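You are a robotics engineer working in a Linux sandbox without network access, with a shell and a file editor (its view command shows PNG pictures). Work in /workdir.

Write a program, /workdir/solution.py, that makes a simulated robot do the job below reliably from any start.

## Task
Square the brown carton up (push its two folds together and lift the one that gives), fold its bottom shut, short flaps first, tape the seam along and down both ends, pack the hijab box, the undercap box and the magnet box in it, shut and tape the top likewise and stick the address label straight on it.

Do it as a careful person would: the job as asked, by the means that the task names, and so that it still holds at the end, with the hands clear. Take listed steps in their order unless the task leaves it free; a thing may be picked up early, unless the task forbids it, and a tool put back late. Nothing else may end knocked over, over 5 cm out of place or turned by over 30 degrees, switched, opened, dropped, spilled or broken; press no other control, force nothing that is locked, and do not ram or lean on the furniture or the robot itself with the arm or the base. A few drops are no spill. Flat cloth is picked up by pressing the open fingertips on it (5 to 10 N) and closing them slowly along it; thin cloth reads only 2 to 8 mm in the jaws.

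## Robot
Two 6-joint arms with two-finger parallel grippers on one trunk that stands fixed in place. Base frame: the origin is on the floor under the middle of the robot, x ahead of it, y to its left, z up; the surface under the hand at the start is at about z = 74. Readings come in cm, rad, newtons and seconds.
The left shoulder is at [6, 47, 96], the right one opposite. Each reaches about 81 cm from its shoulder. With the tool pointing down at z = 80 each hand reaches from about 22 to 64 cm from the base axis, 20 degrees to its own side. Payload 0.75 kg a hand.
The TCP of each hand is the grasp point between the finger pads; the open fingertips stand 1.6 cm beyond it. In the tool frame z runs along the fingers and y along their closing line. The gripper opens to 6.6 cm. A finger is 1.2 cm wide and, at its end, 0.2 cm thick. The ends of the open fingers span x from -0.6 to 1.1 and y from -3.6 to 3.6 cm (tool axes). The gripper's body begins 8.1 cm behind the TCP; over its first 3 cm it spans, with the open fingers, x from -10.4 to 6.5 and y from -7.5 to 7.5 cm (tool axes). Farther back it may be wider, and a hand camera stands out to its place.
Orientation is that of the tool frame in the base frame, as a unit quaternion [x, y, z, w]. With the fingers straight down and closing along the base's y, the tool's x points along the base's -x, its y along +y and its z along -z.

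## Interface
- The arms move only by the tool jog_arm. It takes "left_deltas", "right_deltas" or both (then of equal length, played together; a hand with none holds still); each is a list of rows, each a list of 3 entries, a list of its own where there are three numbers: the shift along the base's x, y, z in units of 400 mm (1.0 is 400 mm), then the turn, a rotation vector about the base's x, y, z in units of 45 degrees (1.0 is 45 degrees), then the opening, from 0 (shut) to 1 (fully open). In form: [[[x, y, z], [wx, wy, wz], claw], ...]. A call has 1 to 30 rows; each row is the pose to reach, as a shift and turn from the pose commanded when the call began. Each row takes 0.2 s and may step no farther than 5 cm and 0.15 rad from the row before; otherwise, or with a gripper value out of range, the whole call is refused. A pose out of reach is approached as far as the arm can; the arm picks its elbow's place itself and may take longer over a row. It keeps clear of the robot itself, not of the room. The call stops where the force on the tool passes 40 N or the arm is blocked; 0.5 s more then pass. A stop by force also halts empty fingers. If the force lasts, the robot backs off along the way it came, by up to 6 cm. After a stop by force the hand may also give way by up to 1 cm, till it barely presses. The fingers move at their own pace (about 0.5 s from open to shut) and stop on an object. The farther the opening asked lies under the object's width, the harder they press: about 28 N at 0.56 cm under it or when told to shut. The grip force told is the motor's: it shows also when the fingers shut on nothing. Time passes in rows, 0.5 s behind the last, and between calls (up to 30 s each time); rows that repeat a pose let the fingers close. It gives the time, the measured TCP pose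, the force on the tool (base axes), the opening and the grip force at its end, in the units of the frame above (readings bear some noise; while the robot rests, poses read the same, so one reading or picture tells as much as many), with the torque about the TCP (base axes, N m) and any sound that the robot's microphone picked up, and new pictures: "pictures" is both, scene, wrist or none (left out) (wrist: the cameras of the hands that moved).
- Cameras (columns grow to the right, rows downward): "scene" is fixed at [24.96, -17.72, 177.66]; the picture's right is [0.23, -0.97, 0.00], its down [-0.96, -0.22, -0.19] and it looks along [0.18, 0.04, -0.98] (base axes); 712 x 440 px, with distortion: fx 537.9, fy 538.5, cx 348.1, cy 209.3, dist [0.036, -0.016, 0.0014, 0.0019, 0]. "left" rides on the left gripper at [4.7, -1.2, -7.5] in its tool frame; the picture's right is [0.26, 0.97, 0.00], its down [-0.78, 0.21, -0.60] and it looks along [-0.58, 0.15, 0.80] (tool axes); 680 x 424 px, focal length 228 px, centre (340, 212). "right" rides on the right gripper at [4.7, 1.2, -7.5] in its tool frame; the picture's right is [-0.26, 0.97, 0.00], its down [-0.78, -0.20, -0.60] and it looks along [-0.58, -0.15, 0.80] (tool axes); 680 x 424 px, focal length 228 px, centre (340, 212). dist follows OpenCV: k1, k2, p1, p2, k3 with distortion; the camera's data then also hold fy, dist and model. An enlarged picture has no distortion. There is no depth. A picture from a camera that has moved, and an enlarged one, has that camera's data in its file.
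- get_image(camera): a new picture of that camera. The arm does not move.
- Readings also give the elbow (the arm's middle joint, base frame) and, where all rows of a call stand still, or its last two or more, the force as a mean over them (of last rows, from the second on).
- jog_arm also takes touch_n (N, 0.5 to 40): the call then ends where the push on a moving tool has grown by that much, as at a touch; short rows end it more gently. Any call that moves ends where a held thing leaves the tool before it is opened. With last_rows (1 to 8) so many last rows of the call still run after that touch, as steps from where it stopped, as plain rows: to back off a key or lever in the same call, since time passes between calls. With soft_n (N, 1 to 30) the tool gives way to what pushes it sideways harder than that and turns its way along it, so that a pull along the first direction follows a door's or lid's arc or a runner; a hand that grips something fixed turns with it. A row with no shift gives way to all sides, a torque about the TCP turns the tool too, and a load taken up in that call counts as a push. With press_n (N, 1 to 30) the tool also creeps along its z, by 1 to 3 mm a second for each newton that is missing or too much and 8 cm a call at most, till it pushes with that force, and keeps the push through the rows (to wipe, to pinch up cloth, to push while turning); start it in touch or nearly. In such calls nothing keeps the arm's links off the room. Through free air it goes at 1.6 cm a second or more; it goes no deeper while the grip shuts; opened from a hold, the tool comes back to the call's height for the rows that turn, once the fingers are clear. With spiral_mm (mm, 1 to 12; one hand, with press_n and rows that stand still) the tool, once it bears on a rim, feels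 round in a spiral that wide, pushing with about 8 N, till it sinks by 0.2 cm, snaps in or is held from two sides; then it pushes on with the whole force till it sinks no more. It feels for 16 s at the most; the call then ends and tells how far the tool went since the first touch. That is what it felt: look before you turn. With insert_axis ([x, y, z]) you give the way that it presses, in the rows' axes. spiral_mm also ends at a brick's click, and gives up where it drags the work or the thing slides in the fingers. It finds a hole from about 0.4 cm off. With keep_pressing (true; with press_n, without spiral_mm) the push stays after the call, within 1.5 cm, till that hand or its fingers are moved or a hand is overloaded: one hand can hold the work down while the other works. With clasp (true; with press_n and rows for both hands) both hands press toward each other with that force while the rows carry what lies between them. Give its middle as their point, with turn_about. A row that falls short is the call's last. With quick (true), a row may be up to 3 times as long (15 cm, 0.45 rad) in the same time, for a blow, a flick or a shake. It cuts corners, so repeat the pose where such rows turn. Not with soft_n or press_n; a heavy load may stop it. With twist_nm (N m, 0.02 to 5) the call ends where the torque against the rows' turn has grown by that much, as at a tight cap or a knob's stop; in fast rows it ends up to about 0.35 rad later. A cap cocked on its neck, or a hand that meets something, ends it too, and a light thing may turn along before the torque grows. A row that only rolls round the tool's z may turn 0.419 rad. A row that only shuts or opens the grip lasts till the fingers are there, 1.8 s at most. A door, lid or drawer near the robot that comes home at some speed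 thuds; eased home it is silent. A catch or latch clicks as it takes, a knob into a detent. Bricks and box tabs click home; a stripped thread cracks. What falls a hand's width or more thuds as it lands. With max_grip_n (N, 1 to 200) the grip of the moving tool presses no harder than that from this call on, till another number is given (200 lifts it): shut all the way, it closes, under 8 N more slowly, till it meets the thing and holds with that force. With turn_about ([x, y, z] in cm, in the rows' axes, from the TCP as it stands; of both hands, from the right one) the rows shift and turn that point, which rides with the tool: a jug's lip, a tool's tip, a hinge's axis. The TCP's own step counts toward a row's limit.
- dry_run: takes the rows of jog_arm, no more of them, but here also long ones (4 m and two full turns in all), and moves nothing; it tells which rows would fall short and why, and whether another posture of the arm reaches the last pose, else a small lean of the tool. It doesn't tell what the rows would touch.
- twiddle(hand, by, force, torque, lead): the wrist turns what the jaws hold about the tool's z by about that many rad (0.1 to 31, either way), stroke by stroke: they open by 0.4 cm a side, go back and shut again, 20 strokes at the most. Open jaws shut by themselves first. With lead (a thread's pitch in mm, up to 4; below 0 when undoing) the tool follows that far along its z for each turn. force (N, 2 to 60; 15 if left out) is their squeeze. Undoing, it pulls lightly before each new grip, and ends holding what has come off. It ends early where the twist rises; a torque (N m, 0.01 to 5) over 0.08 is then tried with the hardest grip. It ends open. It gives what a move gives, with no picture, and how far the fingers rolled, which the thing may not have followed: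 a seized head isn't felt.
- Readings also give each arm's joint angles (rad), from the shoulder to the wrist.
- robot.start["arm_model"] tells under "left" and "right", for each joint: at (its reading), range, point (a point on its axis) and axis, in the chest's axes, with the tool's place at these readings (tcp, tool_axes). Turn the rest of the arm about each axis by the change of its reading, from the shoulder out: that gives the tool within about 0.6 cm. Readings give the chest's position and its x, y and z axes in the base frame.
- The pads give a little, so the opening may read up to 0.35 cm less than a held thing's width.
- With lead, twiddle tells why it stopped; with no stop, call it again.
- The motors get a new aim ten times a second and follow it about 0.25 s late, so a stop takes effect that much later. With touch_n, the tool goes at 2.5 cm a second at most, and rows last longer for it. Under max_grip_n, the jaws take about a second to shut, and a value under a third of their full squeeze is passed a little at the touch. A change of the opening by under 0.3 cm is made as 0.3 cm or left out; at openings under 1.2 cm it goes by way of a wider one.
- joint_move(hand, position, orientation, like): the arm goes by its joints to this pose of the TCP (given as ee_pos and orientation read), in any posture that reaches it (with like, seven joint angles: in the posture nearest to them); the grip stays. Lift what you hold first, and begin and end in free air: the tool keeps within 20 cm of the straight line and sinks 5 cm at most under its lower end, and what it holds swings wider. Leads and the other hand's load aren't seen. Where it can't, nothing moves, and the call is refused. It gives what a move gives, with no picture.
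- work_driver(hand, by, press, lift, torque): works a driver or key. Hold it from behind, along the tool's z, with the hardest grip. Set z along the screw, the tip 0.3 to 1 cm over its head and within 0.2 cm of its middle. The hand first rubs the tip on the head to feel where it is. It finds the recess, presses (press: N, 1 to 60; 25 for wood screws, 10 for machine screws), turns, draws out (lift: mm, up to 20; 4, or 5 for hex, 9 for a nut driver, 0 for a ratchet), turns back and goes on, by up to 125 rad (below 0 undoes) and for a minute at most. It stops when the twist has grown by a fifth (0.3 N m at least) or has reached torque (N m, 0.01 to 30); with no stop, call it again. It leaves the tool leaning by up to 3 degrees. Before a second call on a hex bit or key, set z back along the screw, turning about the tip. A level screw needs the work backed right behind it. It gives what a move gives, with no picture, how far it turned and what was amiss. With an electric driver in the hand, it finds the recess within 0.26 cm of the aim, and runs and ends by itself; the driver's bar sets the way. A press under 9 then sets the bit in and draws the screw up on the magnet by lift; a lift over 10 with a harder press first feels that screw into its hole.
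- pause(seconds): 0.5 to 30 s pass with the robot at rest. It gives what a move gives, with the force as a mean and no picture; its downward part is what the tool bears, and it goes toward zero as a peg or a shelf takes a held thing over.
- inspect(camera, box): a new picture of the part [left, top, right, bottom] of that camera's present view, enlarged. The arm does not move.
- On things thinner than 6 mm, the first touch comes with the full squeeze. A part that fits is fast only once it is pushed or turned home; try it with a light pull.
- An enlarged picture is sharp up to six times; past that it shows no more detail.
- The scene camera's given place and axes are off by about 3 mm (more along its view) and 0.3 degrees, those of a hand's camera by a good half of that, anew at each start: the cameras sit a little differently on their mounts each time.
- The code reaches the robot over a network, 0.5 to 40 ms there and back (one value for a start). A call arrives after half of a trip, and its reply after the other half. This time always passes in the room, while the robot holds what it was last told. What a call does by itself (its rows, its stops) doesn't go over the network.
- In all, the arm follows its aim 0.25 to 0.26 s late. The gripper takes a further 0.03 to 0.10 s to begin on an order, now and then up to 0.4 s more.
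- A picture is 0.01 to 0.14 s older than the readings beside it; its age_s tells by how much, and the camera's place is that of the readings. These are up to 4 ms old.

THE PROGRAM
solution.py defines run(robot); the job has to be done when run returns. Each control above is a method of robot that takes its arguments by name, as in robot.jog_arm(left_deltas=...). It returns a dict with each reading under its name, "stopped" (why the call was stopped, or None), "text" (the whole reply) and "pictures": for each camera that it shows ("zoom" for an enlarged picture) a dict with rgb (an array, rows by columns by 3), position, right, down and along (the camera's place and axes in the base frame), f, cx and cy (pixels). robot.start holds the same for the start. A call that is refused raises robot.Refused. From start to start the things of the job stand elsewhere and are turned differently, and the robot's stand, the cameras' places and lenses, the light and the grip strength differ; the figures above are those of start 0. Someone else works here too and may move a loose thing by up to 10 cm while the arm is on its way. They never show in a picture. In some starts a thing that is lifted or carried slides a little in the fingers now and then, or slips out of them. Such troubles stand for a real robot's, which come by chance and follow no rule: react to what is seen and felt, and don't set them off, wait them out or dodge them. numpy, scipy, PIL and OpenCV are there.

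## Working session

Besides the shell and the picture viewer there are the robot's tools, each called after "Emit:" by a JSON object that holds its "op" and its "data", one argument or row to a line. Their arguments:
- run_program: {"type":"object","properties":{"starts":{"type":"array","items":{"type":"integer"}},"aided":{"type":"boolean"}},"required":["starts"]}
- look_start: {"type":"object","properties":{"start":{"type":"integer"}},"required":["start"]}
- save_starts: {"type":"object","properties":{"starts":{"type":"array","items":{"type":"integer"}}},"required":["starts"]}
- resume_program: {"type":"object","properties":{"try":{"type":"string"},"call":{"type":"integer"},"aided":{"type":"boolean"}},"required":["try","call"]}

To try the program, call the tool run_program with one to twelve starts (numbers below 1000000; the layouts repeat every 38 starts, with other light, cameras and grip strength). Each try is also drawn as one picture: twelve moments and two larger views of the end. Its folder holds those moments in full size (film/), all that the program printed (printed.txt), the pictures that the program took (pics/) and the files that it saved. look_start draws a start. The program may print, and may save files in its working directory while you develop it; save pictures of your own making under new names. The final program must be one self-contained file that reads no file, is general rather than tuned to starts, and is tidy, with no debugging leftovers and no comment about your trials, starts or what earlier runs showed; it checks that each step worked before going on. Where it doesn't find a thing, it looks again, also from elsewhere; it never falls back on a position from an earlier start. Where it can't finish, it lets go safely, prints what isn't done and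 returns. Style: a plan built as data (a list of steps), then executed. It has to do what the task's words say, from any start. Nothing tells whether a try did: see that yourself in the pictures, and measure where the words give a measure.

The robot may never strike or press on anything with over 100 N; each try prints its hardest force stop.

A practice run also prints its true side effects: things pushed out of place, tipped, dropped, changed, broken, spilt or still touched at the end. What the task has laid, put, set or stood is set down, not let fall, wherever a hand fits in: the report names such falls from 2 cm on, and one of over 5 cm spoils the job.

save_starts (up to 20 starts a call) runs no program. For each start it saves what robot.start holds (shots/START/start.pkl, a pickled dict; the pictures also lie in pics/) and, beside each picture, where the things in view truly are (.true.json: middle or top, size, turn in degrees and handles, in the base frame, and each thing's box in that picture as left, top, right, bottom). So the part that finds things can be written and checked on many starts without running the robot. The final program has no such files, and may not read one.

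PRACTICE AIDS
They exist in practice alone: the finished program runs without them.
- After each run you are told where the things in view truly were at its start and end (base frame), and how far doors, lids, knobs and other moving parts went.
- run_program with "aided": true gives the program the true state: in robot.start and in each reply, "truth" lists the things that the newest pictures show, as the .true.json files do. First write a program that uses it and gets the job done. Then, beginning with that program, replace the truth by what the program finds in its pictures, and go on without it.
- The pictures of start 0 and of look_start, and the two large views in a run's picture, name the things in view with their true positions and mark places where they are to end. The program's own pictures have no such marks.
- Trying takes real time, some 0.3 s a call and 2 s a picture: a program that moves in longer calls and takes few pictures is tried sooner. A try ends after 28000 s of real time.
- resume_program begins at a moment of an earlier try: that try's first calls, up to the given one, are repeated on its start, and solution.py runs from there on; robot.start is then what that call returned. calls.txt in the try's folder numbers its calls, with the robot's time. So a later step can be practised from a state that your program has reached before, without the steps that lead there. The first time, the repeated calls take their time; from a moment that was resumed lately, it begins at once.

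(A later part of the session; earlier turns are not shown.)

```bash
cd /workdir; cat src/40_job.py dev/harness.py dev/r1.py dev/r2.py dev/load.py build.py dev/t23.py
```

```text
# --------------------------------------------------------------------------------------------
# Looking around
# --------------------------------------------------------------------------------------------

WORK_AREA = grid((30, 62), (-58, 32), TABLE + 3, 4).reshape(-1, 3)


def shadow(hand, pose, eye, points):
    """The share of the points that an arm at this pose hides from the eye."""
    _, _, joints = chain(hand, postures(hand, pose)[0])
    parts = [(a + (b - a) * share, 5.5) for a, b in ((joints[1], joints[2]), (joints[2], joints[3]))
             for share in (0.25, 0.5, 0.75, 1)]
    parts += [(pose.p - back * pose.R[:, 2], radius) for back, radius in ((2, 5), (10, 10))]
    rays = (points - eye) / np.linalg.norm(points - eye, axis=1, keepdims=True)
    return np.any([np.linalg.norm(np.cross(rays, centre - eye), axis=1) < radius
                   for centre, radius in parts], axis=0).mean()


def rest_pose(hand, eye, points):
    """A high pose near the shoulder from which the arm hides the least of the points."""
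    def pose(swing):
        way = heading(MIRROR[hand] * swing)
        return tip_at(SHOULDER[hand] + 25 * way + 9 * Z, lean(way, 0))

    return pose(min((25, 10, -10, -35, -60, -85, 55, 85), key=lambda swing:
                    shadow(hand, pose(swing), eye, points) + abs(swing - 25) / 5000))


def camera_pose(hand, eye, target, top):
    """The pose that puts a hand's camera at eye, looking at target, its fingers toward top."""
    side = MIRROR[hand]
    right, along = unit((-0.26 * side, 0.97, 0)), unit((-0.58, -0.15 * side, 0.8))
    sight = unit(target - eye)
    across = unit(np.cross(top, sight))
    R = (np.column_stack([across, np.cross(sight, across), sight])
         @ np.array([right, np.cross(along, right), along]))
    R = matrix(rotvec(R))
    return Pose(eye - R @ (4.7, 1.2 * side, -7.5), R)


def fingertip_offset(view, pose):
    """How far the tip of the shut fingers is seen from where the readings put it, or None."""
    tip, (x, _, z) = pose.p + TIP * pose.R[:, 2], pose.R.T
    sight = unit(tip - view.eye)
    ahead = unit(z - (z @ sight) * sight)
    aside = np.cross(sight, ahead)
    patch = grid((-4.5, 3), (-3.5, 3.5), 0, 0.05)
    grey = np.maximum(view.robot(), view.likeness(GREY))
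    grey = view.sample(grey, tip + patch[..., :1] * ahead + patch[..., 1:2] * aside) > 0.5
    labels, _ = ndimage.label(ndimage.binary_opening(grey, np.ones((5, 5))))
    finger = patch[np.isin(labels, labels[0][labels[0] > 0])]
    if not len(finger) or finger[:, 0].max() > 2.5:
        return None
    end = finger[:, 0].max()
    last = finger[finger[:, 0] > end - 1.0]
    if np.ptp(last[:, 1]) > 2.6:
        return None
    return (end + 0.3 - 0.6 * abs(x @ ahead)) * ahead + last[:, 1].mean() * aside


class Job:
    """The robot, and what it knows about the things on the table."""

    def __init__(self, robot):
        self.robot, self.room = robot, Room()
        self.body = Body(robot, self.room)
        self.left, self.right = self.body.arms
        self.camera_error = (ZERO, ZERO)
        self.scene = View(robot.start['pictures']['scene'])
        self.carton = self.gun = self.label = None
        self.boxes = {}

    def look(self):
        self.scene = View(self.robot.get_image(camera='scene')['pictures']['scene'], *self.camera_error)
        return self.scene

    def zoom(self, point, radius):
        """An enlarged scene picture round a point."""
        size = self.scene.size
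        half = np.minimum(radius * self.scene.scale(point) * size / size[1], size / 2)
        middle = np.clip(self.scene.project(point), half, size - half)
        box = np.r_[middle - half, middle + half].round().astype(int).tolist()
        picture = self.robot.inspect(camera='scene', box=box)['pictures']['zoom']
        return View(picture, *self.camera_error, self.scene.balance)

    def wrist_view(self, arm):
        picture = self.robot.get_image(camera=arm.hand)['pictures'][arm.hand]
        twist, eye = arm.pose.R @ arm.reported.R.T, vec(*picture['position'])
        return View(picture, arm.pose.p + twist @ (eye - arm.reported.p) - eye, rotvec(twist))

    def stand_clear(self, points=WORK_AREA, arms=None):
        """Takes the arms out of the scene camera's sight of the points."""
        rests = {arm: rest_pose(arm.hand, self.scene.eye, points) for arm in arms or self.body.arms}
        rests = {arm: pose for arm, pose in rests.items() if norm(pose.p - arm.goal.p) > 0.5}
        if rests:
            self.body.travel([rests])

    def views(self, point, radius, wide=False):
        """Ever new views of a part of the table: from the scene camera, then from a hand."""
        self.stand_clear(point + grid((-radius, radius), (-radius, radius), 0, 3).reshape(-1, 3))
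        if wide:
            yield self.look()
        else:
            yield self.zoom(point, 1.2 * radius)
        arm = self.left if point[1] > -3 else self.right
        for swing in (0, 50, -50):
            way = heading(bearing(point - SHOULDER[arm.hand]) + swing)
            poses = [camera_pose(arm.hand, point - back * way + 27 * Z, point + 6 * way, Z)
                     for back in (6, 12, 18, 24)]
            poses = [pose._replace(grip=1) for pose in poses
                     if best_posture(arm.hand, [pose])[1] > 0
                     and self.room.clearance(outer_points(pose._replace(grip=1))) > 3]
            if poses and not len(arm.extent):
                self.body.reach(arm, poses[0])
                self.body.go(arm, Pose())
                yield self.wrist_view(arm)

    def find(self, name, finder, point, radius, wide=False):
        for view in self.views(point, radius, wide):
            found = finder(view)
            if found:
                return found
        raise Trouble(f'the {name} is not to be seen')


class Calibration:
    """A Kalman filter for the offsets of the arms' joints and the error of the scene camera."""

    JOINTS = {'left': slice(0, 6), 'right': slice(6, 12)}
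    SHIFT, TWIST = slice(12, 15), slice(15, 18)

    def __init__(self):
        self.state = np.zeros(18)
        joints = np.radians([2, 1.5, 2, 4.5, 3, 2])
        self.spread = np.diag(np.r_[joints, joints, [0.35] * 3, [0.005] * 3] ** 2)
        # With the fingers straight down, the readings place the tool well.
        for hand, out in itertools.product(self.JOINTS, (25, 50)):
            q = postures(hand, Pose(SHOULDER[hand] + vec(out, 0, -18), lean(X, 0)))[0]
            rows = np.zeros((3, 18))
            rows[:, self.JOINTS[hand]] = jacobian(hand, q)[:3]
            self.update(rows / 0.35, np.zeros(3))

    def rows(self, hand, q, eye):
        """How the fingertip's place in the picture depends on the state, in units of its noise."""
        pose = chain(hand, q)[0]
        sight = pose.p + TIP * pose.R[:, 2] - eye
        rows = np.zeros((3, 18))
        rows[:, self.JOINTS[hand]] = jacobian(hand, q, TIP * Z)[:3]
        rows[:, self.SHIFT], rows[:, self.TWIST] = -np.eye(3), np.cross(sight, np.eye(3)).T
        return (np.eye(3) - np.outer(unit(sight), unit(sight))) @ rows / 0.15

    def surprise(self, rows):
        return rows @ self.spread @ rows.T + np.eye(len(rows))

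    def update(self, rows, error):
        """Takes in a measurement, unless it is too far from what was expected."""
        weight = np.linalg.inv(self.surprise(rows))
        if error @ weight @ error > 25:
            return False
        gain = self.spread @ rows.T @ weight
        self.state, self.spread = self.state + gain @ error, self.spread - gain @ rows @ self.spread
        return True


def showing_poses(job, arm):
    """Poses that show the shut fingers to the scene camera against plain wood."""
    scene, wood, options = job.scene, job.scene.likeness(WOOD), []
    around = grid((-3, 3), (-3, 3), 0, 0.4).reshape(-1, 3)
    for x, y, up, swing, tilt in itertools.product((34, 41, 48), range(-35, 26, 6), (13, 24),
                                                   (-55, -25, 0, 25, 55), (45, 68)):
        tip = vec(x, y, TABLE + up)
        pose = tip_at(tip, lean(heading(bearing(tip - SHOULDER[arm.hand]) + swing), tilt), 0)
        q = postures(arm.hand, pose)[0]
        if (slack(arm.hand, pose) > 5 and abs(unit(tip - scene.eye) @ pose.R[:, 2]) < 0.5
                and q[WRIST_BEND] > 0.3 and best_posture(arm.hand, [pose])[1] > 0.1
                and outer_points(pose)[:, 0].max() < 56
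                and scene.sample(wood, tip + around).min() > 0.5):
            options.append((pose, q))
    return options


def calibrate(job):
    """Shows the fingertips to the scene camera to learn how far the readings are off."""
    calibration = Calibration()
    for arm in job.body.arms:
        job.stand_clear()
        options, sightings = showing_poses(job, arm), 0
        for _ in range(min(9, len(options))):
            gains = [np.linalg.det(calibration.surprise(calibration.rows(arm.hand, q, job.scene.eye)))
                     for _, q in options]
            pose, _ = options.pop(int(np.argmax(gains)))
            job.body.reach(arm, pose)
            job.body.go(arm, Pose())
            view = job.zoom(pose.p, 8)
            offset = fingertip_offset(view, arm.pose)
            if offset is not None:
                sightings += calibration.update(calibration.rows(arm.hand, arm.joints, view.eye),
                                                offset / 0.15)
            for each in job.body.arms:
                each.offsets = calibration.state[calibration.JOINTS[each.hand]]
            job.camera_error = calibration.state[calibration.SHIFT], calibration.state[calibration.TWIST]
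            if sightings == 5:
                break
        if sightings < 2:
            raise Trouble(f'the scene camera does not show the {arm.hand} fingertips')


def find_flat_carton(job):
    job.carton = job.find('flat carton', lambda view: fit_flat_carton(view, Place(42, -14, -90), 16, 42),
                          vec(43, -20, TABLE), 22, wide=True)
    job.room.blocks['carton'] = Block(job.carton.shifted(WIDTH / 2), LENGTH + WIDTH, 2 * TUBE, 1.3)


def note_box(job, box, place):
    job.boxes[box] = place
    job.room.blocks[box.name] = Block(place, *box.size)


def find_box(job, box):
    if box in job.boxes:
        point, radius = job.boxes[box].at(), 16
    else:
        point, radius = vec(45, 15, TABLE), 22
    note_box(job, box, job.find(box.name, lambda view: spot_box(view, box), point, radius, wide=True))


def find_gun(job):
    guess = job.gun or Place(50, -50, 5)
    job.gun = job.find('tape gun', lambda view: fit_gun(view, guess, 16, 32), guess.at(), 18, wide=True)
    note_gun(job)


def note_gun(job):
    job.room.blocks['gun'] = Block(job.gun.shifted(6.5, -0.5), 19, 12.5, 5.8)
    job.room.blocks['gun handle'] = Block(job.gun.shifted(-8.8, -1.8), 13.5, 3.2, 4.2)


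def find_label(job):
    point = job.label.at() if job.label else vec(60, 18, TABLE)
    job.label = job.find('address label', spot_label, point + FEEDER_HEIGHT * Z, 16, wide=True)
    job.room.blocks['feeder'] = Block(job.label.shifted(2.6), 12, 12, FEEDER_HEIGHT)
    job.room.blocks['label'] = Block(job.label, *LABEL_SIZE, FEEDER_HEIGHT)


def chart_table(job):
    """Finds the table's near edge, and what else stands on it."""
    job.stand_clear()
    view, room = job.look(), job.room
    cells = room.cells()
    wood = view.sample(view.likeness(WOOD), cells) > 0.5
    lanes = wood[:, (cells[0, :, 1] > -50) & (cells[0, :, 1] < 25)]
    step = ndimage.correlate1d(lanes.mean(axis=1), [-1, -1, -1, 1, 1, 1])[:50]
    room.edge = float(cells[np.argmax(step), 0, 0])
    known = np.any([hidden(block.place.local(cells), block.place.local(view.eye),
                           cuboid((block.length + 2.5, block.width + 2.5, block.height + 0.5)))
                    for block in room.blocks.values()], axis=0)
    seen = (view.sample(view.robot(), cells, outside=1.0) < 0.3) & (cells[..., 0] > room.edge + 1)
    bare = view.sample(view.likeness(BARE_TABLE), cells) > 0.5
    clutter = ndimage.binary_closing(~bare, iterations=2) & seen & ~known
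    clutter = ndimage.binary_opening(ndimage.binary_fill_holes(clutter), np.ones((3, 3)))
    clutter &= (cells[..., 1] > job.gun.y - 4) | (cells[..., 0] > job.gun.x + 20)
    free = ndimage.binary_closing(bare | known, iterations=1) & (cells[..., 0] > room.edge) & ~clutter
    room.chart(clutter, free)


def survey(job):
    job.stand_clear()
    job.look()
    calibrate(job)
    find_flat_carton(job)
    find_gun(job)
    find_label(job)
    for box in BOXES:
        find_box(job, box)
    chart_table(job)
import pickle,time,json,sys,traceback,os,glob
np.set_printoptions(precision=2, suppress=True, linewidth=160)
LOGF=None
def log(*a):
    global LOGF
    LOGF=LOGF or open('log.txt','w'); print(*a,file=LOGF,flush=True)
class Proxy:
    def __init__(s,robot,calls=0): s._r=robot; s.start=robot.start; s.Refused=robot.Refused; s.calls=calls; s.truth={}; s.time=robot.start.get('time',0); s._note(robot.start)
    def _note(s,r):
        if r.get('truth'):
            s.newest=r['truth']
            for t in r['truth']: s.truth[t['name']]=dict(t,call=s.calls)
        s.time=r.get('time',s.time)
    def __getattr__(s,name):
        f=getattr(s._r,name)
        def call(**k):
            s.calls+=1; r=f(**k); s._note(r)
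            x=' | '.join(l for l in r['text'].split('\n') if l and not l.startswith(('time','left_','right_','chest','left joints allow','right joints allow','stop')))
            if name in('jog_arm','joint_move','pause') and (r.get('stopped') or x): log(f'   !! call {s.calls}',r.get('stopped') or '',x[:200])
            return r
        return call
def pack_state(o):
    return o
def save_job(job,tag):
    r=job.robot; job.robot=job.body.robot=None
    mod=sys.modules.get(Job.__module__)
    try:
        import io
        class P(pickle.Pickler):
            def persistent_id(s,o):
                if isinstance(o,type) and globals().get(o.__name__) is o and o.__module__==Job.__module__: return o.__name__
                if callable(o) and getattr(o,'__name__',None) and globals().get(o.__name__) is o and getattr(o,'__module__',None)==Job.__module__: return o.__name__
        with open(f'state_{tag}.pkl','wb') as f: P(f).dump((r.calls,job))
    finally: job.robot=job.body.robot=r
    log(f'== saved {tag} call {r.calls} t={r.time:.0f}')
def load_job(robot,run,tag):
    class U(pickle.Unpickler):
        def persistent_load(s,n): return globals()[n]
    d=sorted(glob.glob(f'/workdir/runs/{run}*'))[0]
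    calls,job=U(open(f'{d}/state_{tag}.pkl','rb')).load()
    job.robot=job.body.robot=Proxy(robot,calls); return job
def tr(job,name):
    return job.robot.truth.get(name)
def run(robot):
    job=Job(Proxy(robot))
    job.stand_clear(); job.look(); calibrate(job); job.stand_clear(); job.look()
    log([np.degrees(a.offsets) for a in job.body.arms],job.camera_error[0],np.degrees(job.camera_error[1]))
    for b in BOXES:
        p=find_box(job.scene,b); log(b.name,p and p.at()-tr(job,b.name)['centre'])
    json.dump(job.robot.truth,open('truth.json','w'))
    save_job(job,'a')
    pickle.dump(job.dbg,open('dbg.pkl','wb'))
def run(robot):
    job=Job(Proxy(robot)); rng=np.random.default_rng(1)
    job.stand_clear(); job.look(); json.dump(job.robot.truth,open('truth.json','w'))
    c,_=fit_flat_carton(job.scene,Place(40,-15,-90),16,35); data=[]
    job.room.blocks['all']=Block(Place(45,0,0),50,140,8); job.room.blocks['back']=Block(Place(82,0,0),40,140,35)
    for arm in job.body.arms:
        k=0; neg=0
        while k<16:
            tgt=c.at(-6 if arm is job.left else 0)+rng.normal(size=3)*[3,3,0]
            eye=tgt+rng.uniform(22,34)*unit(Z+heading(rng.uniform(0,360))*rng.uniform(0,1.3))
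            pose=camera_pose(arm.hand,eye,tgt,unit(rng.normal(size=3)))._replace(grip=1)
            q,e=best_posture(arm.hand,[pose])
            if e<.05 or job.room.clearance(outer_points(pose))<4: continue
            if k>=13 and q[4]>0.5 and neg<40000: neg+=1; continue
            try: job.body.reach(arm,pose)
            except Trouble as t: log(t); continue
            k+=1; r=job.robot.pause(seconds=.5); arm.read(r); job.wrist_view(arm)
            data.append(dict(hand=arm.hand,call=job.robot.calls,p=arm.pose.p,R=arm.pose.R,q=arm.joints,raw=r[arm.hand+'_joint angles'],drag=arm.drag.copy(),told=posture_near(arm.hand,arm.told,arm.joints)))
        job.stand_clear()
    pickle.dump(data,open('data.pkl','wb'))
import glob,pickle,json,sys
import numpy as np
np.set_printoptions(precision=2, suppress=True, linewidth=160)
for _f in sorted(glob.glob('/workdir/src/[0-9]*.py')): exec(compile(open(_f).read(),_f,'exec'))
from PIL import Image
sys.path.insert(0,'/workdir/dev')
from layouts import get,things
def start(s): return pickle.load(open(f'/workdir/shots/{s}/start.pkl','rb'))
def pic(f):
    c=json.load(open(f[:-4]+'.json')); c['rgb']=np.array(Image.open(f).convert('RGB')); return c
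def draw(im,view,faces,place,col=(0,255,255),k=1):
    p,_=outline(faces,place.local(view.eye),300)
    for u,v in view.project(place.world(p))*k:
        if 0<=u<im.shape[1]-1 and 0<=v<im.shape[0]-1: im[int(v+.5),int(u+.5)]=col
def sheet(ims,cols,size=None,f='/workdir/v/a.png'):
    size=size or ims[0].shape[1::-1]; ims=[cv2.resize(i if i.ndim==3 else np.dstack([i]*3),size,interpolation=cv2.INTER_AREA) for i in ims]
    ims+=[0*ims[0]]*(-len(ims)%cols); Image.fromarray(np.vstack([np.hstack(ims[i:i+cols]) for i in range(0,len(ims),cols)])).save(f)
def log(*a): print(*a)
def tucked():
    o={}
    for d in sorted(glob.glob('/workdir/runs/06[79]*')+glob.glob('/workdir/runs/070*')):
        o[int(d.split('start')[1])]=sorted(glob.glob(d+'/pics/*scene.png'))[1]
    return o
def ortho(v,pts): return np.dstack([v.sample(v.rgb[...,k].astype(np.float32),pts) for k in range(3)]).astype(np.uint8)[::-1,::-1]
#!/usr/bin/env python3
"""build.py final | dev FILE"""
import sys,glob
src='\n\n'.join(open(f).read().rstrip('\n')+'\n' for f in sorted(glob.glob('/workdir/src/[0-9]*.py')))
if sys.argv[1]=='dev':
    src+='\n\n'+open('/workdir/dev/harness.py').read()+'\n\n'+open(sys.argv[2]).read()
open('/workdir/solution.py','w').write(src); compile(src,'solution.py','exec'); print(len(src.split('\n')),'lines')
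from load import *
import time
class Fake(Job):
    def __init__(s,v): s.room=Room(); s.scene=v; s.carton=s.gun=s.label=None; s.boxes={}
    def stand_clear(s,*a): pass
    def look(s): return s.scene
    def views(s,*a): yield s.scene
ims=[]
for s,f in tucked().items():
    j=Fake(View(pic(f))); t=time.time()
    for fn in(find_flat_carton,find_gun,find_label,*[lambda j,b=b:find_box(j,b) for b in BOXES]):
        try: fn(j)
        except Trouble as e: print(s,e)
    chart_table(j); r=j.room; pts=r.cells(); im=ortho(j.scene,pts).copy(); F=lambda a:a[::-1,::-1]
    im[F(r.free==0)]//=2; im[F(r.clutter[4.5]==0)]=(255,0,255)
    if 30. in r.clutter: im[F(r.clutter[30.]==0)]=(255,0,0)
    for b in r.blocks.values(): im[F(np.abs(block_distance(b,pts-5*Z))<.3)]=(0,255,255)
    cv2.putText(im,str(s),(3,14),0,.5,(255,255,0)); ims.append(im)
    print(s,'edge',r.edge,np.round(j.label,1) if j.label else None,np.round(j.gun,1),round(time.time()-t,1))
sheet(ims,4,(400,200))
```

```bash
cd /workdir; cat dev/x_open.py dev/x_work.py; grep -n "def drag" -A45 dev/lib1.py
```

```text
from lib1 import *
def rep(b,tag):
      r=look(b); t=T(r,'brown carton')
      print(tag,f"a={wall_angle(r)} t{t and t['tilt']} c={t and t['centre']} F{b.force('right').round(0)} e={b.err('right').round(1)}"); return r
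def square(b,tops=(135,)):
  r=drag(b,V(41,-13,74),-90)
  for rh in[.88,.8,.96,.88]:
    c,yaw=cart(r); u=hd(yaw); n=np.cross(Z,u); A=c-11*u-1*n; C=c+26*u-1*n
    RL=lean(u,36,-90); RR=lean(-u,20,90); a=A-1*u-low(RL,0); cc=C+1.2*u-low(RR,.6)
    b.play({'left':[(a+7*Z,RL,0),(a+1.5*Z,RL,0)],'right':[(cc+7*Z,RR,.6),(cc+1.5*Z,RR,.6)]},free=True)
    b.settle()
    b.play({h:[(b.goal[h][0]-2.1*Z,None,None)] for h in HANDS},speed=.6)
    pL=b.pose('left')[0]; pR=b.pose('right')[0]
    b.play({'left':[(pL-.3*Z,)],'right':[(pR+rh*Z,)]},speed=.7)
    for k in range(3): b.by('right',-.65*u); b.exact('right')
    b.by('right',-1.8*u,speed=.7)
    rep(b,'push'); C0=b.pose('right')[0]; B=C0-15*u-.52*Z
    arc=lambda th,pre: B+(15-pre)*(u*math.cos(math.radians(th))+Z*math.sin(math.radians(th)))
    b.go('right',arc(14,1.8),speed=.6)
    b.go('right',arc(14,0)-4*u,speed=.6); r=rep(b,'ramp')
    if wall_angle(r)>5: break
    b.play({'left':[(pL+.5*Z,),(pL-1*u+8*Z,)],'right':[(pR+1*Z,),(pR+1*u+8*Z,)]},speed=1.5); r=look(b)
  b.play({'right':[(arc(th,pre)-.5*u,) for th,pre in((25,2.8),(40,2.2),(60,1.4),(75,1.3),(86,1.3))]},speed=1.2)
  b.play({'left':[(b.goal['left'][0]-2*u+1*Z,),(b.goal['left'][0]-14*u+14*Z,)]})
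  b.play({'right':[(arc(t,1.3),) for t in range(95,134,4)]+[(arc(134,1.2),)]},speed=1.5); rep(b,134)
  b.last=b.r.pause(seconds=30); rep(b,'held')
  b.play({'right':[(arc(t,0),) for t in range(130,89,-10)]+[(arc(85,-1.5),),(arc(80,-6),)]},speed=1.5)
  rep(b,'free'); b.last=b.r.pause(seconds=20)
  home(b); return rep(b,'free')
def home(b):
    b.play({'left':[(V(28,25,104),lean(-Y,30),.6)],'right':[(V(28,-42,104),lean(Y,10),.6)]})
def parts(r):
    o={}
    for t in r.get('truth') or []:
        if t['name'].startswith('brown'): o[t['name'][13:] or 'front wall']=t
    return o
def show(r,tag=''):
    p=parts(r); print(tag,' '.join(f"{''.join(w[0] for w in k.split())}={t['now']:.0f}" for k,t in sorted(p.items()) if 'now' in t),[(k[0],t['centre']) for k,t in p.items() if k.endswith('wall')][:2],[(t['yaw'],t['tilt']) for k,t in p.items() if k=='front wall'])
def clasp(m,u,ph,pre,t0=25,off=0):
    """both hands' poses round the middle m"""
    o={}
    for h,d in(('left',u),('right',-u)):
        R=rot(-u,ph)@lean(d,90-t0*math.cos(math.radians(ph))); o[h]=(m-(11.35-pre)*d-1.6*R[:,2],R,1)
    return o
def both(b,ws,**kw): return b.play({h:[w[h] for w in ws] for h in HANDS},**kw)
def standup(b,r,to):
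    c,yaw=cart(r); u=hd(yaw); m=c+7.85*Z
    both(b,[clasp(m+14*Z,u,0,-6),clasp(m,u,0,-2)],free=True); b.settle()
    both(b,[clasp(m,u,0,1.8)],speed=1); b.report()
    hi=V(*to[:2],74+16.3)
    both(b,[clasp(m+8*Z,u,0,1.8),clasp(hi,-Y,0,1.8)],speed=2); show(look(b),'lift')
    both(b,[clasp(hi,-Y,ph,1.8) for ph in range(10,91,10)]); show(look(b),'turned'); b.report()
    lo=V(*to[:2],74+12.5)
    both(b,[clasp(lo,-Y,90,1.8)],speed=1); b.report()
    both(b,[clasp(lo,-Y,90,-3)],speed=1.5); show(look(b),'let go')
    both(b,[clasp(lo+14*Z,-Y,0,-8)])
from x_gun import *
O=0*Z
def cl(m,u,ph,gap=0,F=0,t0=8):
    o={}
    for h,d in(('left',u),('right',-u)):
        R=rot(-u,ph)@lean(d,90-t0*math.cos(math.radians(ph))); o[h]=(m-(11.35+gap)*d-1.6*R[:,2],R,1,F*d)
    return o
def standup(b,c,u,to,u2):
    m=c+8.3*Z
    both(b,[cl(m+14*Z,u,0,6),cl(m,u,0,2)],free=True); b.settle()
    both(b,[cl(m,u,0),cl(m,u,0,F=6)],speed=1); b.report()
    hi=to+17*Z
    both(b,[cl(m+8*Z,u,0,F=6),cl(hi,u2,0,F=6)],speed=2); show(look(b),'lift')
    both(b,[cl(hi,u2,ph,F=6) for ph in range(10,91,10)]); show(look(b),'turned')
    lo=to+12.5*Z
    both(b,[cl(lo,u2,90,F=6)],speed=1); b.report()
    both(b,[cl(lo,u2,90),cl(lo,u2,90,3)],speed=1); show(look(b),'let go')
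    both(b,[cl(lo+15*Z,u2,0,9,t0=40)])
def crease(b,c,u,zh,angle=147):
    n=np.cross(Z,u)
    def P(inw,upw,F=0,Fz=0,g=1):
        o=crease_pose(c,u,zh,inw,upw,g); return {h:o[h]+(F*d-Fz*Z,) for h,d in(('left',u),('right',-u))}
    both(b,[P(-7,10),P(-7,6)],free=True); b.settle()
    both(b,[P(-4.5,5.7),P(-3.4,5.5,2),P(-1,4.5,2,2),P(1,2.7,1,3),P(1.6,.5,0,3),P(1.4,-2.8,0,3)],speed=1.5); show(look(b),'down'); b.report()
    w={h:.55+(zh-b.tip(h)[2]+.4)*math.tan(math.radians(180-angle)) for h in HANDS}
    both(b,[{h:P(w[h]/2-.2,-2.8,0,2,(6.6+(w[h]-6.6)*k)/6.6)[h] for h in HANDS} for k in(.3,.6,1)],hold=4); show(look(b),'pinch'); b.report()
    b.last=b.r.pause(seconds=10)
    both(b,[P(1.2,-2.8)],hold=2); both(b,[P(1.2,2),P(-5,11)],speed=2); show(look(b),'free')
def long2(c,u,zh,th,F=0,r=5.5):
    o={}; n=np.cross(Z,u); s,k=sc(th)
    for h,e,head,roll,tl in(('left',-n,-10,-90,48),('right',n,115,90,35)):
        tip=c+(zh-74)*Z-7.7*e+r*(s*e+k*Z)+(-k*e*.5+s*Z*.15)
        R=lean(rot(Z,head)@u,tl,roll); o[h]=(tip-1.6*R[:,2],R,0,F*(k*e-s*Z))
    return o
def fold_long(b,c,u,zh):
    both(b,[up(long2(c,u,zh,-20),4.5*Z),long2(c,u,zh,-20)],free=True); b.settle()
    for a,e in((0,30),(40,70),(80,90)):
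        both(b,[long2(c,u,zh,t,3.5) for t in range(a,e+1,10)],speed=1.5); show(look(b),e); print(b.err('left').round(1),b.err('right').round(1))
    b.last=b.r.pause(seconds=10)
    both(b,[long2(c,u,zh,t) for t in range(80,29,-10)],speed=1.5); show(look(b),'back')
    both(b,[up(long2(c,u,zh,20),4*Z)]); home(b)
def flipped(tilt=14,a=-3.7): return V(a,-1.8,-.3),lean(X,tilt,180)
def swingq(b,h,q1,n=14,**kw):
    q0=b.q[h]; return b.play({h:[fk(h,q0+(q1-q0)*k/n) for k in range(1,n+1)]},**kw)
def take_gun2(b,G,yaw,H):
    Rg=gframe(yaw); p=G+Rg@H[0]; R=Rg@H[1]
    q=ik('right',p+14*Z,R)[0]; print(q,ik('right',p,R,q)); swingq(b,'right',q)
    b.play({'right':[(p-6*R[:,2],R,.8)]},free=True); b.settle('right')
    b.go('right',p,R,speed=1.5); b.settle('right')
    b.go('right',g=0,hold=4,max_grip_n=200); b.report(['right'])
    b.go('right',p+4*Z,f=4*Z,speed=1); b.report(['right']); print(gun(look(b)))
    b.go('right',p+26*Z-8*X,speed=2)

def staged(b,h,q1,**kw):
    """roll first, then the arm, last the wrist bend"""
    q=b.q[h].copy(); qa=q.copy(); qa[5]=q1[5]+q1[3]; ok=swingq(b,h,qa,n=10,**kw)
    qb=q1.copy(); qb[4]=.6; qb[3]=0; qb[5]=qa[5]; qb[2]=min(qb[2],1.9); ok=ok and swingq(b,h,qb,n=8,**kw)
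    return ok
def give(b,h,d):
    J=jac(h,b.q[h])[:3]; return d@(J/STIFF)@J.T@d
def shove(b,poses,F0,Fmax,tol=.7,tries=3,**kw):
    """poses: list of hand->(p,R,g,dir); the push along dir grows till the hand keeps up"""
    F={h:F0 for h in poses[0]}
    for w in poses:
        for k in range(tries):
            if not b.play({h:[w[h][:3]+(F[h]*w[h][3],)] for h in w},**kw): return False
            lag={h:b.err(h)@w[h][3] for h in w}
            print('  ',{h[0]:(round(F[h],1),round(lag[h],1)) for h in w},end='')
            for h in w: F[h]=np.clip(F[h]+np.clip(.7*lag[h]/give(b,h,w[h][3]),-2.5,2.5),0,Fmax)
            if max(lag.values())<tol: break
        print()
    return True
def long2(c,u,zh,th,F=0,r=5.6):
    o={}; n=np.cross(Z,u); s,k=sc(th)
    for h,e,head,roll,tl,s0 in(('left',-n,-30,-90,46,1.5),('right',n,115,90,35,0)):
        tip=c+(zh-74)*Z-7.7*e+r*(s*e+k*Z)+(-k*e*.6+s*Z*.15)+s0*u
        R=lean(rot(Z,head)@u,tl,roll); o[h]=(tip-1.6*R[:,2],R,0,F*(k*e-s*Z))
    return o
def fold_long(b,c,u,zh):
    both(b,[up(long2(c,u,zh,-20),4.5*Z),long2(c,u,zh,-20)],free=True); b.settle()
    both(b,[long2(c,u,zh,-3)],speed=1.5)
    shove(b,[long2(c,u,zh,t,1) for t in(12,26,40,55,70,82,90)],4.5,10,speed=1.5); show(look(b),90)
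    b.last=b.r.pause(seconds=10)
    both(b,[long2(c,u,zh,t) for t in range(80,29,-10)],speed=1.5); show(look(b),'back')
    both(b,[up(long2(c,u,zh,20),4*Z)]); home(b)
def posture(h,poses):
    """the posture at the first pose from which the whole run of poses is best followed"""
    P=[poses[0]]
    for (p0,R0),(p,R) in zip(poses,poses[1:]):
        d=rv(R@R0.T); k=max(1,math.ceil(max(np.linalg.norm(p-p0)/3,np.linalg.norm(d)/.1)))
        P+=[(p0+(p-p0)*j/k,Rot.from_rotvec(d*j/k).as_matrix()@R0) for j in range(1,k+1)]
    o=[]
    for q in branches(h,*P[0]):
        Q,m,w,s=follow(h,P,q); o.append((min((Q-LO)[:,3:].min(),(HI-Q)[:,3:].min(),.6)-.05*np.abs(Q[:,3]).mean(),Q[0],m,w,s))
    o=max(o,key=lambda x:x[0]); print('   posture',h,o[1].round(1),f'm{o[2]:.2f} w{o[3]:.2f} s{o[4]:.0f}'); return o[1]
def jline(h,qs,step=4.,turn=.13):
    out=[]
    for a,e in zip(qs,qs[1:]):
        S=[fk(h,a+(e-a)*k/20) for k in range(21)]
        k=max(1,math.ceil(20*max(max(np.linalg.norm(y[0]-x[0])/step,np.linalg.norm(rv(y[1]@x[1].T))/turn) for x,y in zip(S,S[1:]))))
        out+=[fk(h,a+(e-a)*j/k) for j in range(1,k+1)]
    return out
def route(q0,q1):
    if q0[4]*q1[4]>0: return [q0,q1]
    a=q0.copy(); a[[3,5]]=q1[[3,5]] if q0[4]>0 else q0[[3,5]]; a[4]=math.copysign(.35,q0[4]); e=a.copy(); e[4]=-a[4]
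    a[:3]=e[:3]=q0[:3] if q0[4]>0 else q1[:3]
    return [q0,a,e,q1]
def transit(b,qs,g={},turn=.13):
    L={h:jline(h,route(b.q[h],q),turn=turn) for h,q in qs.items()}; n=max(map(len,L.values()))
    ok=b.play({h:[l[min(i,len(l)-1)]+(g.get(h),0*Z) for i in range(n)] for h,l in L.items()},speed=4.5,turn=.14,free=True)
    for h,q in qs.items():
        if np.abs(joints(b.last,h)-q).max()>.3: print('   BRANCH',h,joints(b.last,h),q)
    return ok
def begin(b,ws): return transit(b,{h:posture(h,[w[h][:2] for w in ws]) for h in ws[0]},{h:ws[0][h][2] for h in ws[0]})
def home(b):
    transit(b,{'left':ik('left',V(28,25,104),lean(-Y,30))[0],'right':ik('right',V(28,-42,104),lean(Y,10))[0]})
def standup(b,c,u,to,u2):
    m=c+8.3*Z; hi=to+17*Z; lo=to+12.5*Z
    A=[cl(m+16*Z,u,0,7),cl(m,u,0,2)]; B=[cl(m+8*Z,u,0,F=6),cl(hi,u2,0,F=6)]; C=[cl(hi,u2,ph,F=6) for ph in range(10,91,10)]
    begin(b,A+B+C); both(b,A[1:],free=True); b.settle()
    both(b,[cl(m,u,0),cl(m,u,0,F=6)],speed=1)
    both(b,B,speed=2); show(look(b),'lift')
    both(b,C); show(look(b),'turned')
    both(b,[cl(lo,u2,90,F=6)],speed=1)
    both(b,[cl(lo,u2,90),cl(lo,u2,90,3)],speed=1); show(look(b),'let go')
    both(b,[cl(lo+18*Z,u2,90,7)]); home(b)
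def glide(b,routes,g={},turn=.13):
    L={h:jline(h,qs,turn=turn) for h,qs in routes.items()}; n=max(map(len,L.values()))
    return b.play({h:[l[min(i,len(l)-1)]+(g.get(h),0*Z) for i in range(n)] for h,l in L.items()},speed=4.5,turn=.14,free=True)
def transit(b,qs,g={},turn=.13):
    R={h:route(b.q[h],q) for h,q in qs.items()}; cross=[h for h in R if len(R[h])>2]
    if cross: glide(b,{h:R[h][:2] for h in cross},g,turn)
    for h in cross:
        p,M=fk(h,R[h][2]); b.last=b.r.joint_move(hand=h,position=p.tolist(),orientation=Rot.from_matrix(M).as_quat().tolist(),like=np.insert(R[h][2],2,0).tolist()); b.sync(h); b.cmd[h]=b.goal[h]=(p,M)
    ok=glide(b,{h:[b.q[h],q] for h,q in qs.items()},g,turn)
    for h,q in qs.items():
        if np.abs(joints(b.last,h)-q).max()>.3: print('   BRANCH',h,joints(b.last,h),q)
    return ok
def hold1(b,c,u,zt,s=-6,F=10):
    R=lean(u,45); p=c+s*u+(zt-74)*Z-1.6*R[:,2]
    begin(b,[{'left':(p+12*Z-5*u,R,1)},{'left':(p,R,1)}]); b.go('left',p+7*Z,R,free=True); b.settle('left')
    b.go('left',p+1.5*Z,f=-4*Z,speed=1.5); b.go('left',p,f=-F*Z,speed=1); b.report(['left'])
def hold2(b,c,u,zt,s=-3,F=10):
    n=np.cross(Z,u); R=lean(rot(Z,-55)@u,50); p=c+s*u+5.9*n+(zt-74)*Z-1.6*R[:,2]
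    b.play({'left':[(b.goal['left'][0]+1*Z,None,None,0*Z),(b.goal['left'][0]+5*Z-3*u,None,0),(p+5*Z-6*u+2*n,R),(p+3*Z,R)]},free=True); b.settle('left')
    b.go('left',p,f=-F*Z,speed=1); b.report(['left'])
READY=V(.1,-.35,2.0)
def route(q0,q1):
    if q0[4]*q1[4]>0: return [q0,q1]
    k=q1 if q0[4]>0 else q0
    a=np.r_[READY,k[3],math.copysign(.3,q0[4]),k[5]]; e=a.copy(); e[4]=-a[4]
    return [q0,a,e,q1]
def view_wall(b,h,c,d,zt):
    n=np.cross(Z,d); p,R=aim(h,c+29*d+(zt-70)*Z,c+11*d+(zt-78)*Z); begin(b,[{h:(p+8*Z,R,1)}]); b.go(h,p,R); zoom_wrist(b,h,c+11*d+(zt-78)*Z,100)
def armed(b,H):
    b.point['right']=H[1].T@(ROLLER-H[0]); b.cargo['right']=(4.5,H[1].T@(V(2,0,0)-H[0])); b.bias['right']=SAG.copy()
def taper(b,H,c,u,zt,off):
    n=np.cross(Z,u)
    def W(s,z,be,fu=0,fz=0): return (c+(s-off[0])*u-off[1]*n+(zt-74+z-off[2])*Z,use_frame(u,be),fu*u+fz*Z)
    def mv(tag,*ws,**kw):
        carry(b,H,[W(*w) for w in ws],speed=1.2,turn=.06,**kw); print('e',local(0*Z,u,0,b.err('right')),end=' '); r=gstate(b,H,zt,tag); return r
    return mv
def shift(b,c,u,to,u2,z):
    m=c+(z-74)*Z; m2=to+(z-74)*Z; a0=math.degrees(math.atan2(u[1],u[0])); a1=math.degrees(math.atan2(u2[1],u2[0]))
    A=[cl(m+17*Z,u,0,6,t0=25),cl(m+2*Z,u,0,4),cl(m,u,0,2)]; B=[cl(m+(m2-m)*k/6+1.5*Z,hd(a0+(a1-a0)*k/6),0,F=5) for k in range(7)]
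    E=[cl(m2,u2,0),cl(m2,u2,0,3),cl(m2+18*Z,u2,0,5,t0=25)]
    begin(b,A+B+E); both(b,A[1:],free=True); b.settle()
    both(b,[cl(m,u,0),cl(m,u,0,F=5)],speed=1)
    both(b,B,speed=2,turn=.08); show(look(b),'moved'); both(b,[cl(m2-.3*Z,u2,0,F=5)],speed=1)
    both(b,E[:2],speed=1); both(b,E[2:]); home(b); show(look(b),'set')
def tape_pass(b,H,c,u,zt,off,bn=-45,bf=62,F=6):
    n=np.cross(Z,u); off=off.copy()
    def W(s,z,be,fu=0,fz=0): return (c+(s-off[0])*u-off[1]*n+(zt-74+z-off[2])*Z,use_frame(u,be),fu*u+fz*Z)
    def mv(tag,*ws,**kw):
        ok=carry(b,H,[W(*w) for w in ws],speed=1.2,turn=.06,**kw); e=local(0*Z,u,0,b.err('right')); print('e',e,end=' '); gstate(b,H,zt,tag)
        b.trim['right'][:3]+=.7*e[1]*n; return e
    mv('near',(16.5,-5.5,bn)); b.settle('right',n=2)
    e=mv('press',(12.5,-5.5,bn),(12.5,-5.5,bn,-F)); off[0]+=e[0]; b.trim['right'][:3]+=0*u
    e=mv('up',(12.5,-3,bn,-F)); b.trim['right'][2]+=.7*e[2]
    e=mv('up',(12.5,-.6,bn,-F,1))
    mv('over',(12.5,.5,bn,-3,1),(12.2,1.8,bn+10,-1,1),(10.8,2.2,-20))
    e=mv('land',(10.3,1.2,-10,0,-3),(10,1.2,0,0,-F)); off[2]+=e[2]
    mv('top',(5,1.2,10,-1,-F-1)); mv('top',(1,1.2,10,-1,-F-1))
    hold2(b,c,u,zt)
    mv('top2',(-5,1.2,25,-1,-F)); e=mv('top2',(-9.8,1.2,45,-1,-F)); b.trim['right'][:3]+=.7*e[0]*u
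    mv('edge',(-11.2,1.2,50,-1,-3),(-12.4,.9,bf-5,0,-1),(-12.8,0,bf,0,0))
    e=mv('wall',(-12.5,-.8,bf,2,0),(-12.5,-1.2,bf,F,0)); off[0]+=e[0]
    mv('down',(-12.5,-5.5,bf,F,-1))
    for be in(50,42,34):
        mv(f'cut{be}',(-12.5,-5.5,be,F,0))
        if 'snap' in b.last['text']: break
    mv('off',(-12.5,-5.5,45),(-15,-5,45),(-15,4,35))

SIG=V(15,250,140,6,15,5)
def feel(b,h,way='read',full=False):
    q=b.qm(h); J=jac(h,q); R=b.pose(h)[1]; W,at=b.cargo[h]
    if way=='read': tau=J.T@np.r_[b.force(h),100*V(*b.last[h+'_moment'])]
    else: tau=STIFF*(q-ik(h,*b.cmd[h],q)[0]+SAG)
    tau=tau+STIFF*DRAG*b.drag[h]+J.T@np.r_[W*Z,np.cross(R@at,W*Z)]
    r=R@b.point[h]; A=(J[:3]+np.cross(J[3:].T,r).T).T
    F=np.linalg.lstsq(A/SIG[:,None],tau/SIG,rcond=None)[0]
    return (F,tau-A@F) if full else F
96:def drag(b,to,yaw2):
97-    b.play({'left':[(V(30,30,100),DOWN)],'right':[(V(28,-50,100),DOWN,1)]})
98-    c,yaw=cart(look(b)); m=c+7.5*hd(yaw); m2=to+7.5*hd(yaw2)
99-    R=lean(hd(yaw+180),0); R2=lean(hd(yaw2+180),0)
100-    b.play({'right':[(m+9*Z,R,1),(m+5*Z,R,1)]},free=True); b.go('right',m+2.2*Z,speed=.8)
101-    b.go('right',m2+2.2*Z,R2,speed=1,turn=.05); F=b.force('right'); b.by('right',8*Z)
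102-    b.go('right',V(28,-50,100),DOWN); return look(b)
103-
104-def aim(h,eye,target,upv=Z):
105-    """tool pose that puts the hand camera at eye, looking at target, camera under the fingers"""
106-    a=unit(target-eye); rt=unit(np.cross(upv,a)); c=CAM[h]
107-    Ct=np.column_stack([unit(c[1]),np.cross(unit(c[3]),unit(c[1])),unit(c[3])]); R=np.column_stack([rt,np.cross(a,rt),a])@Ct.T
108-    R=Rot.from_matrix(R).as_matrix(); return eye-R@c[0],R
```

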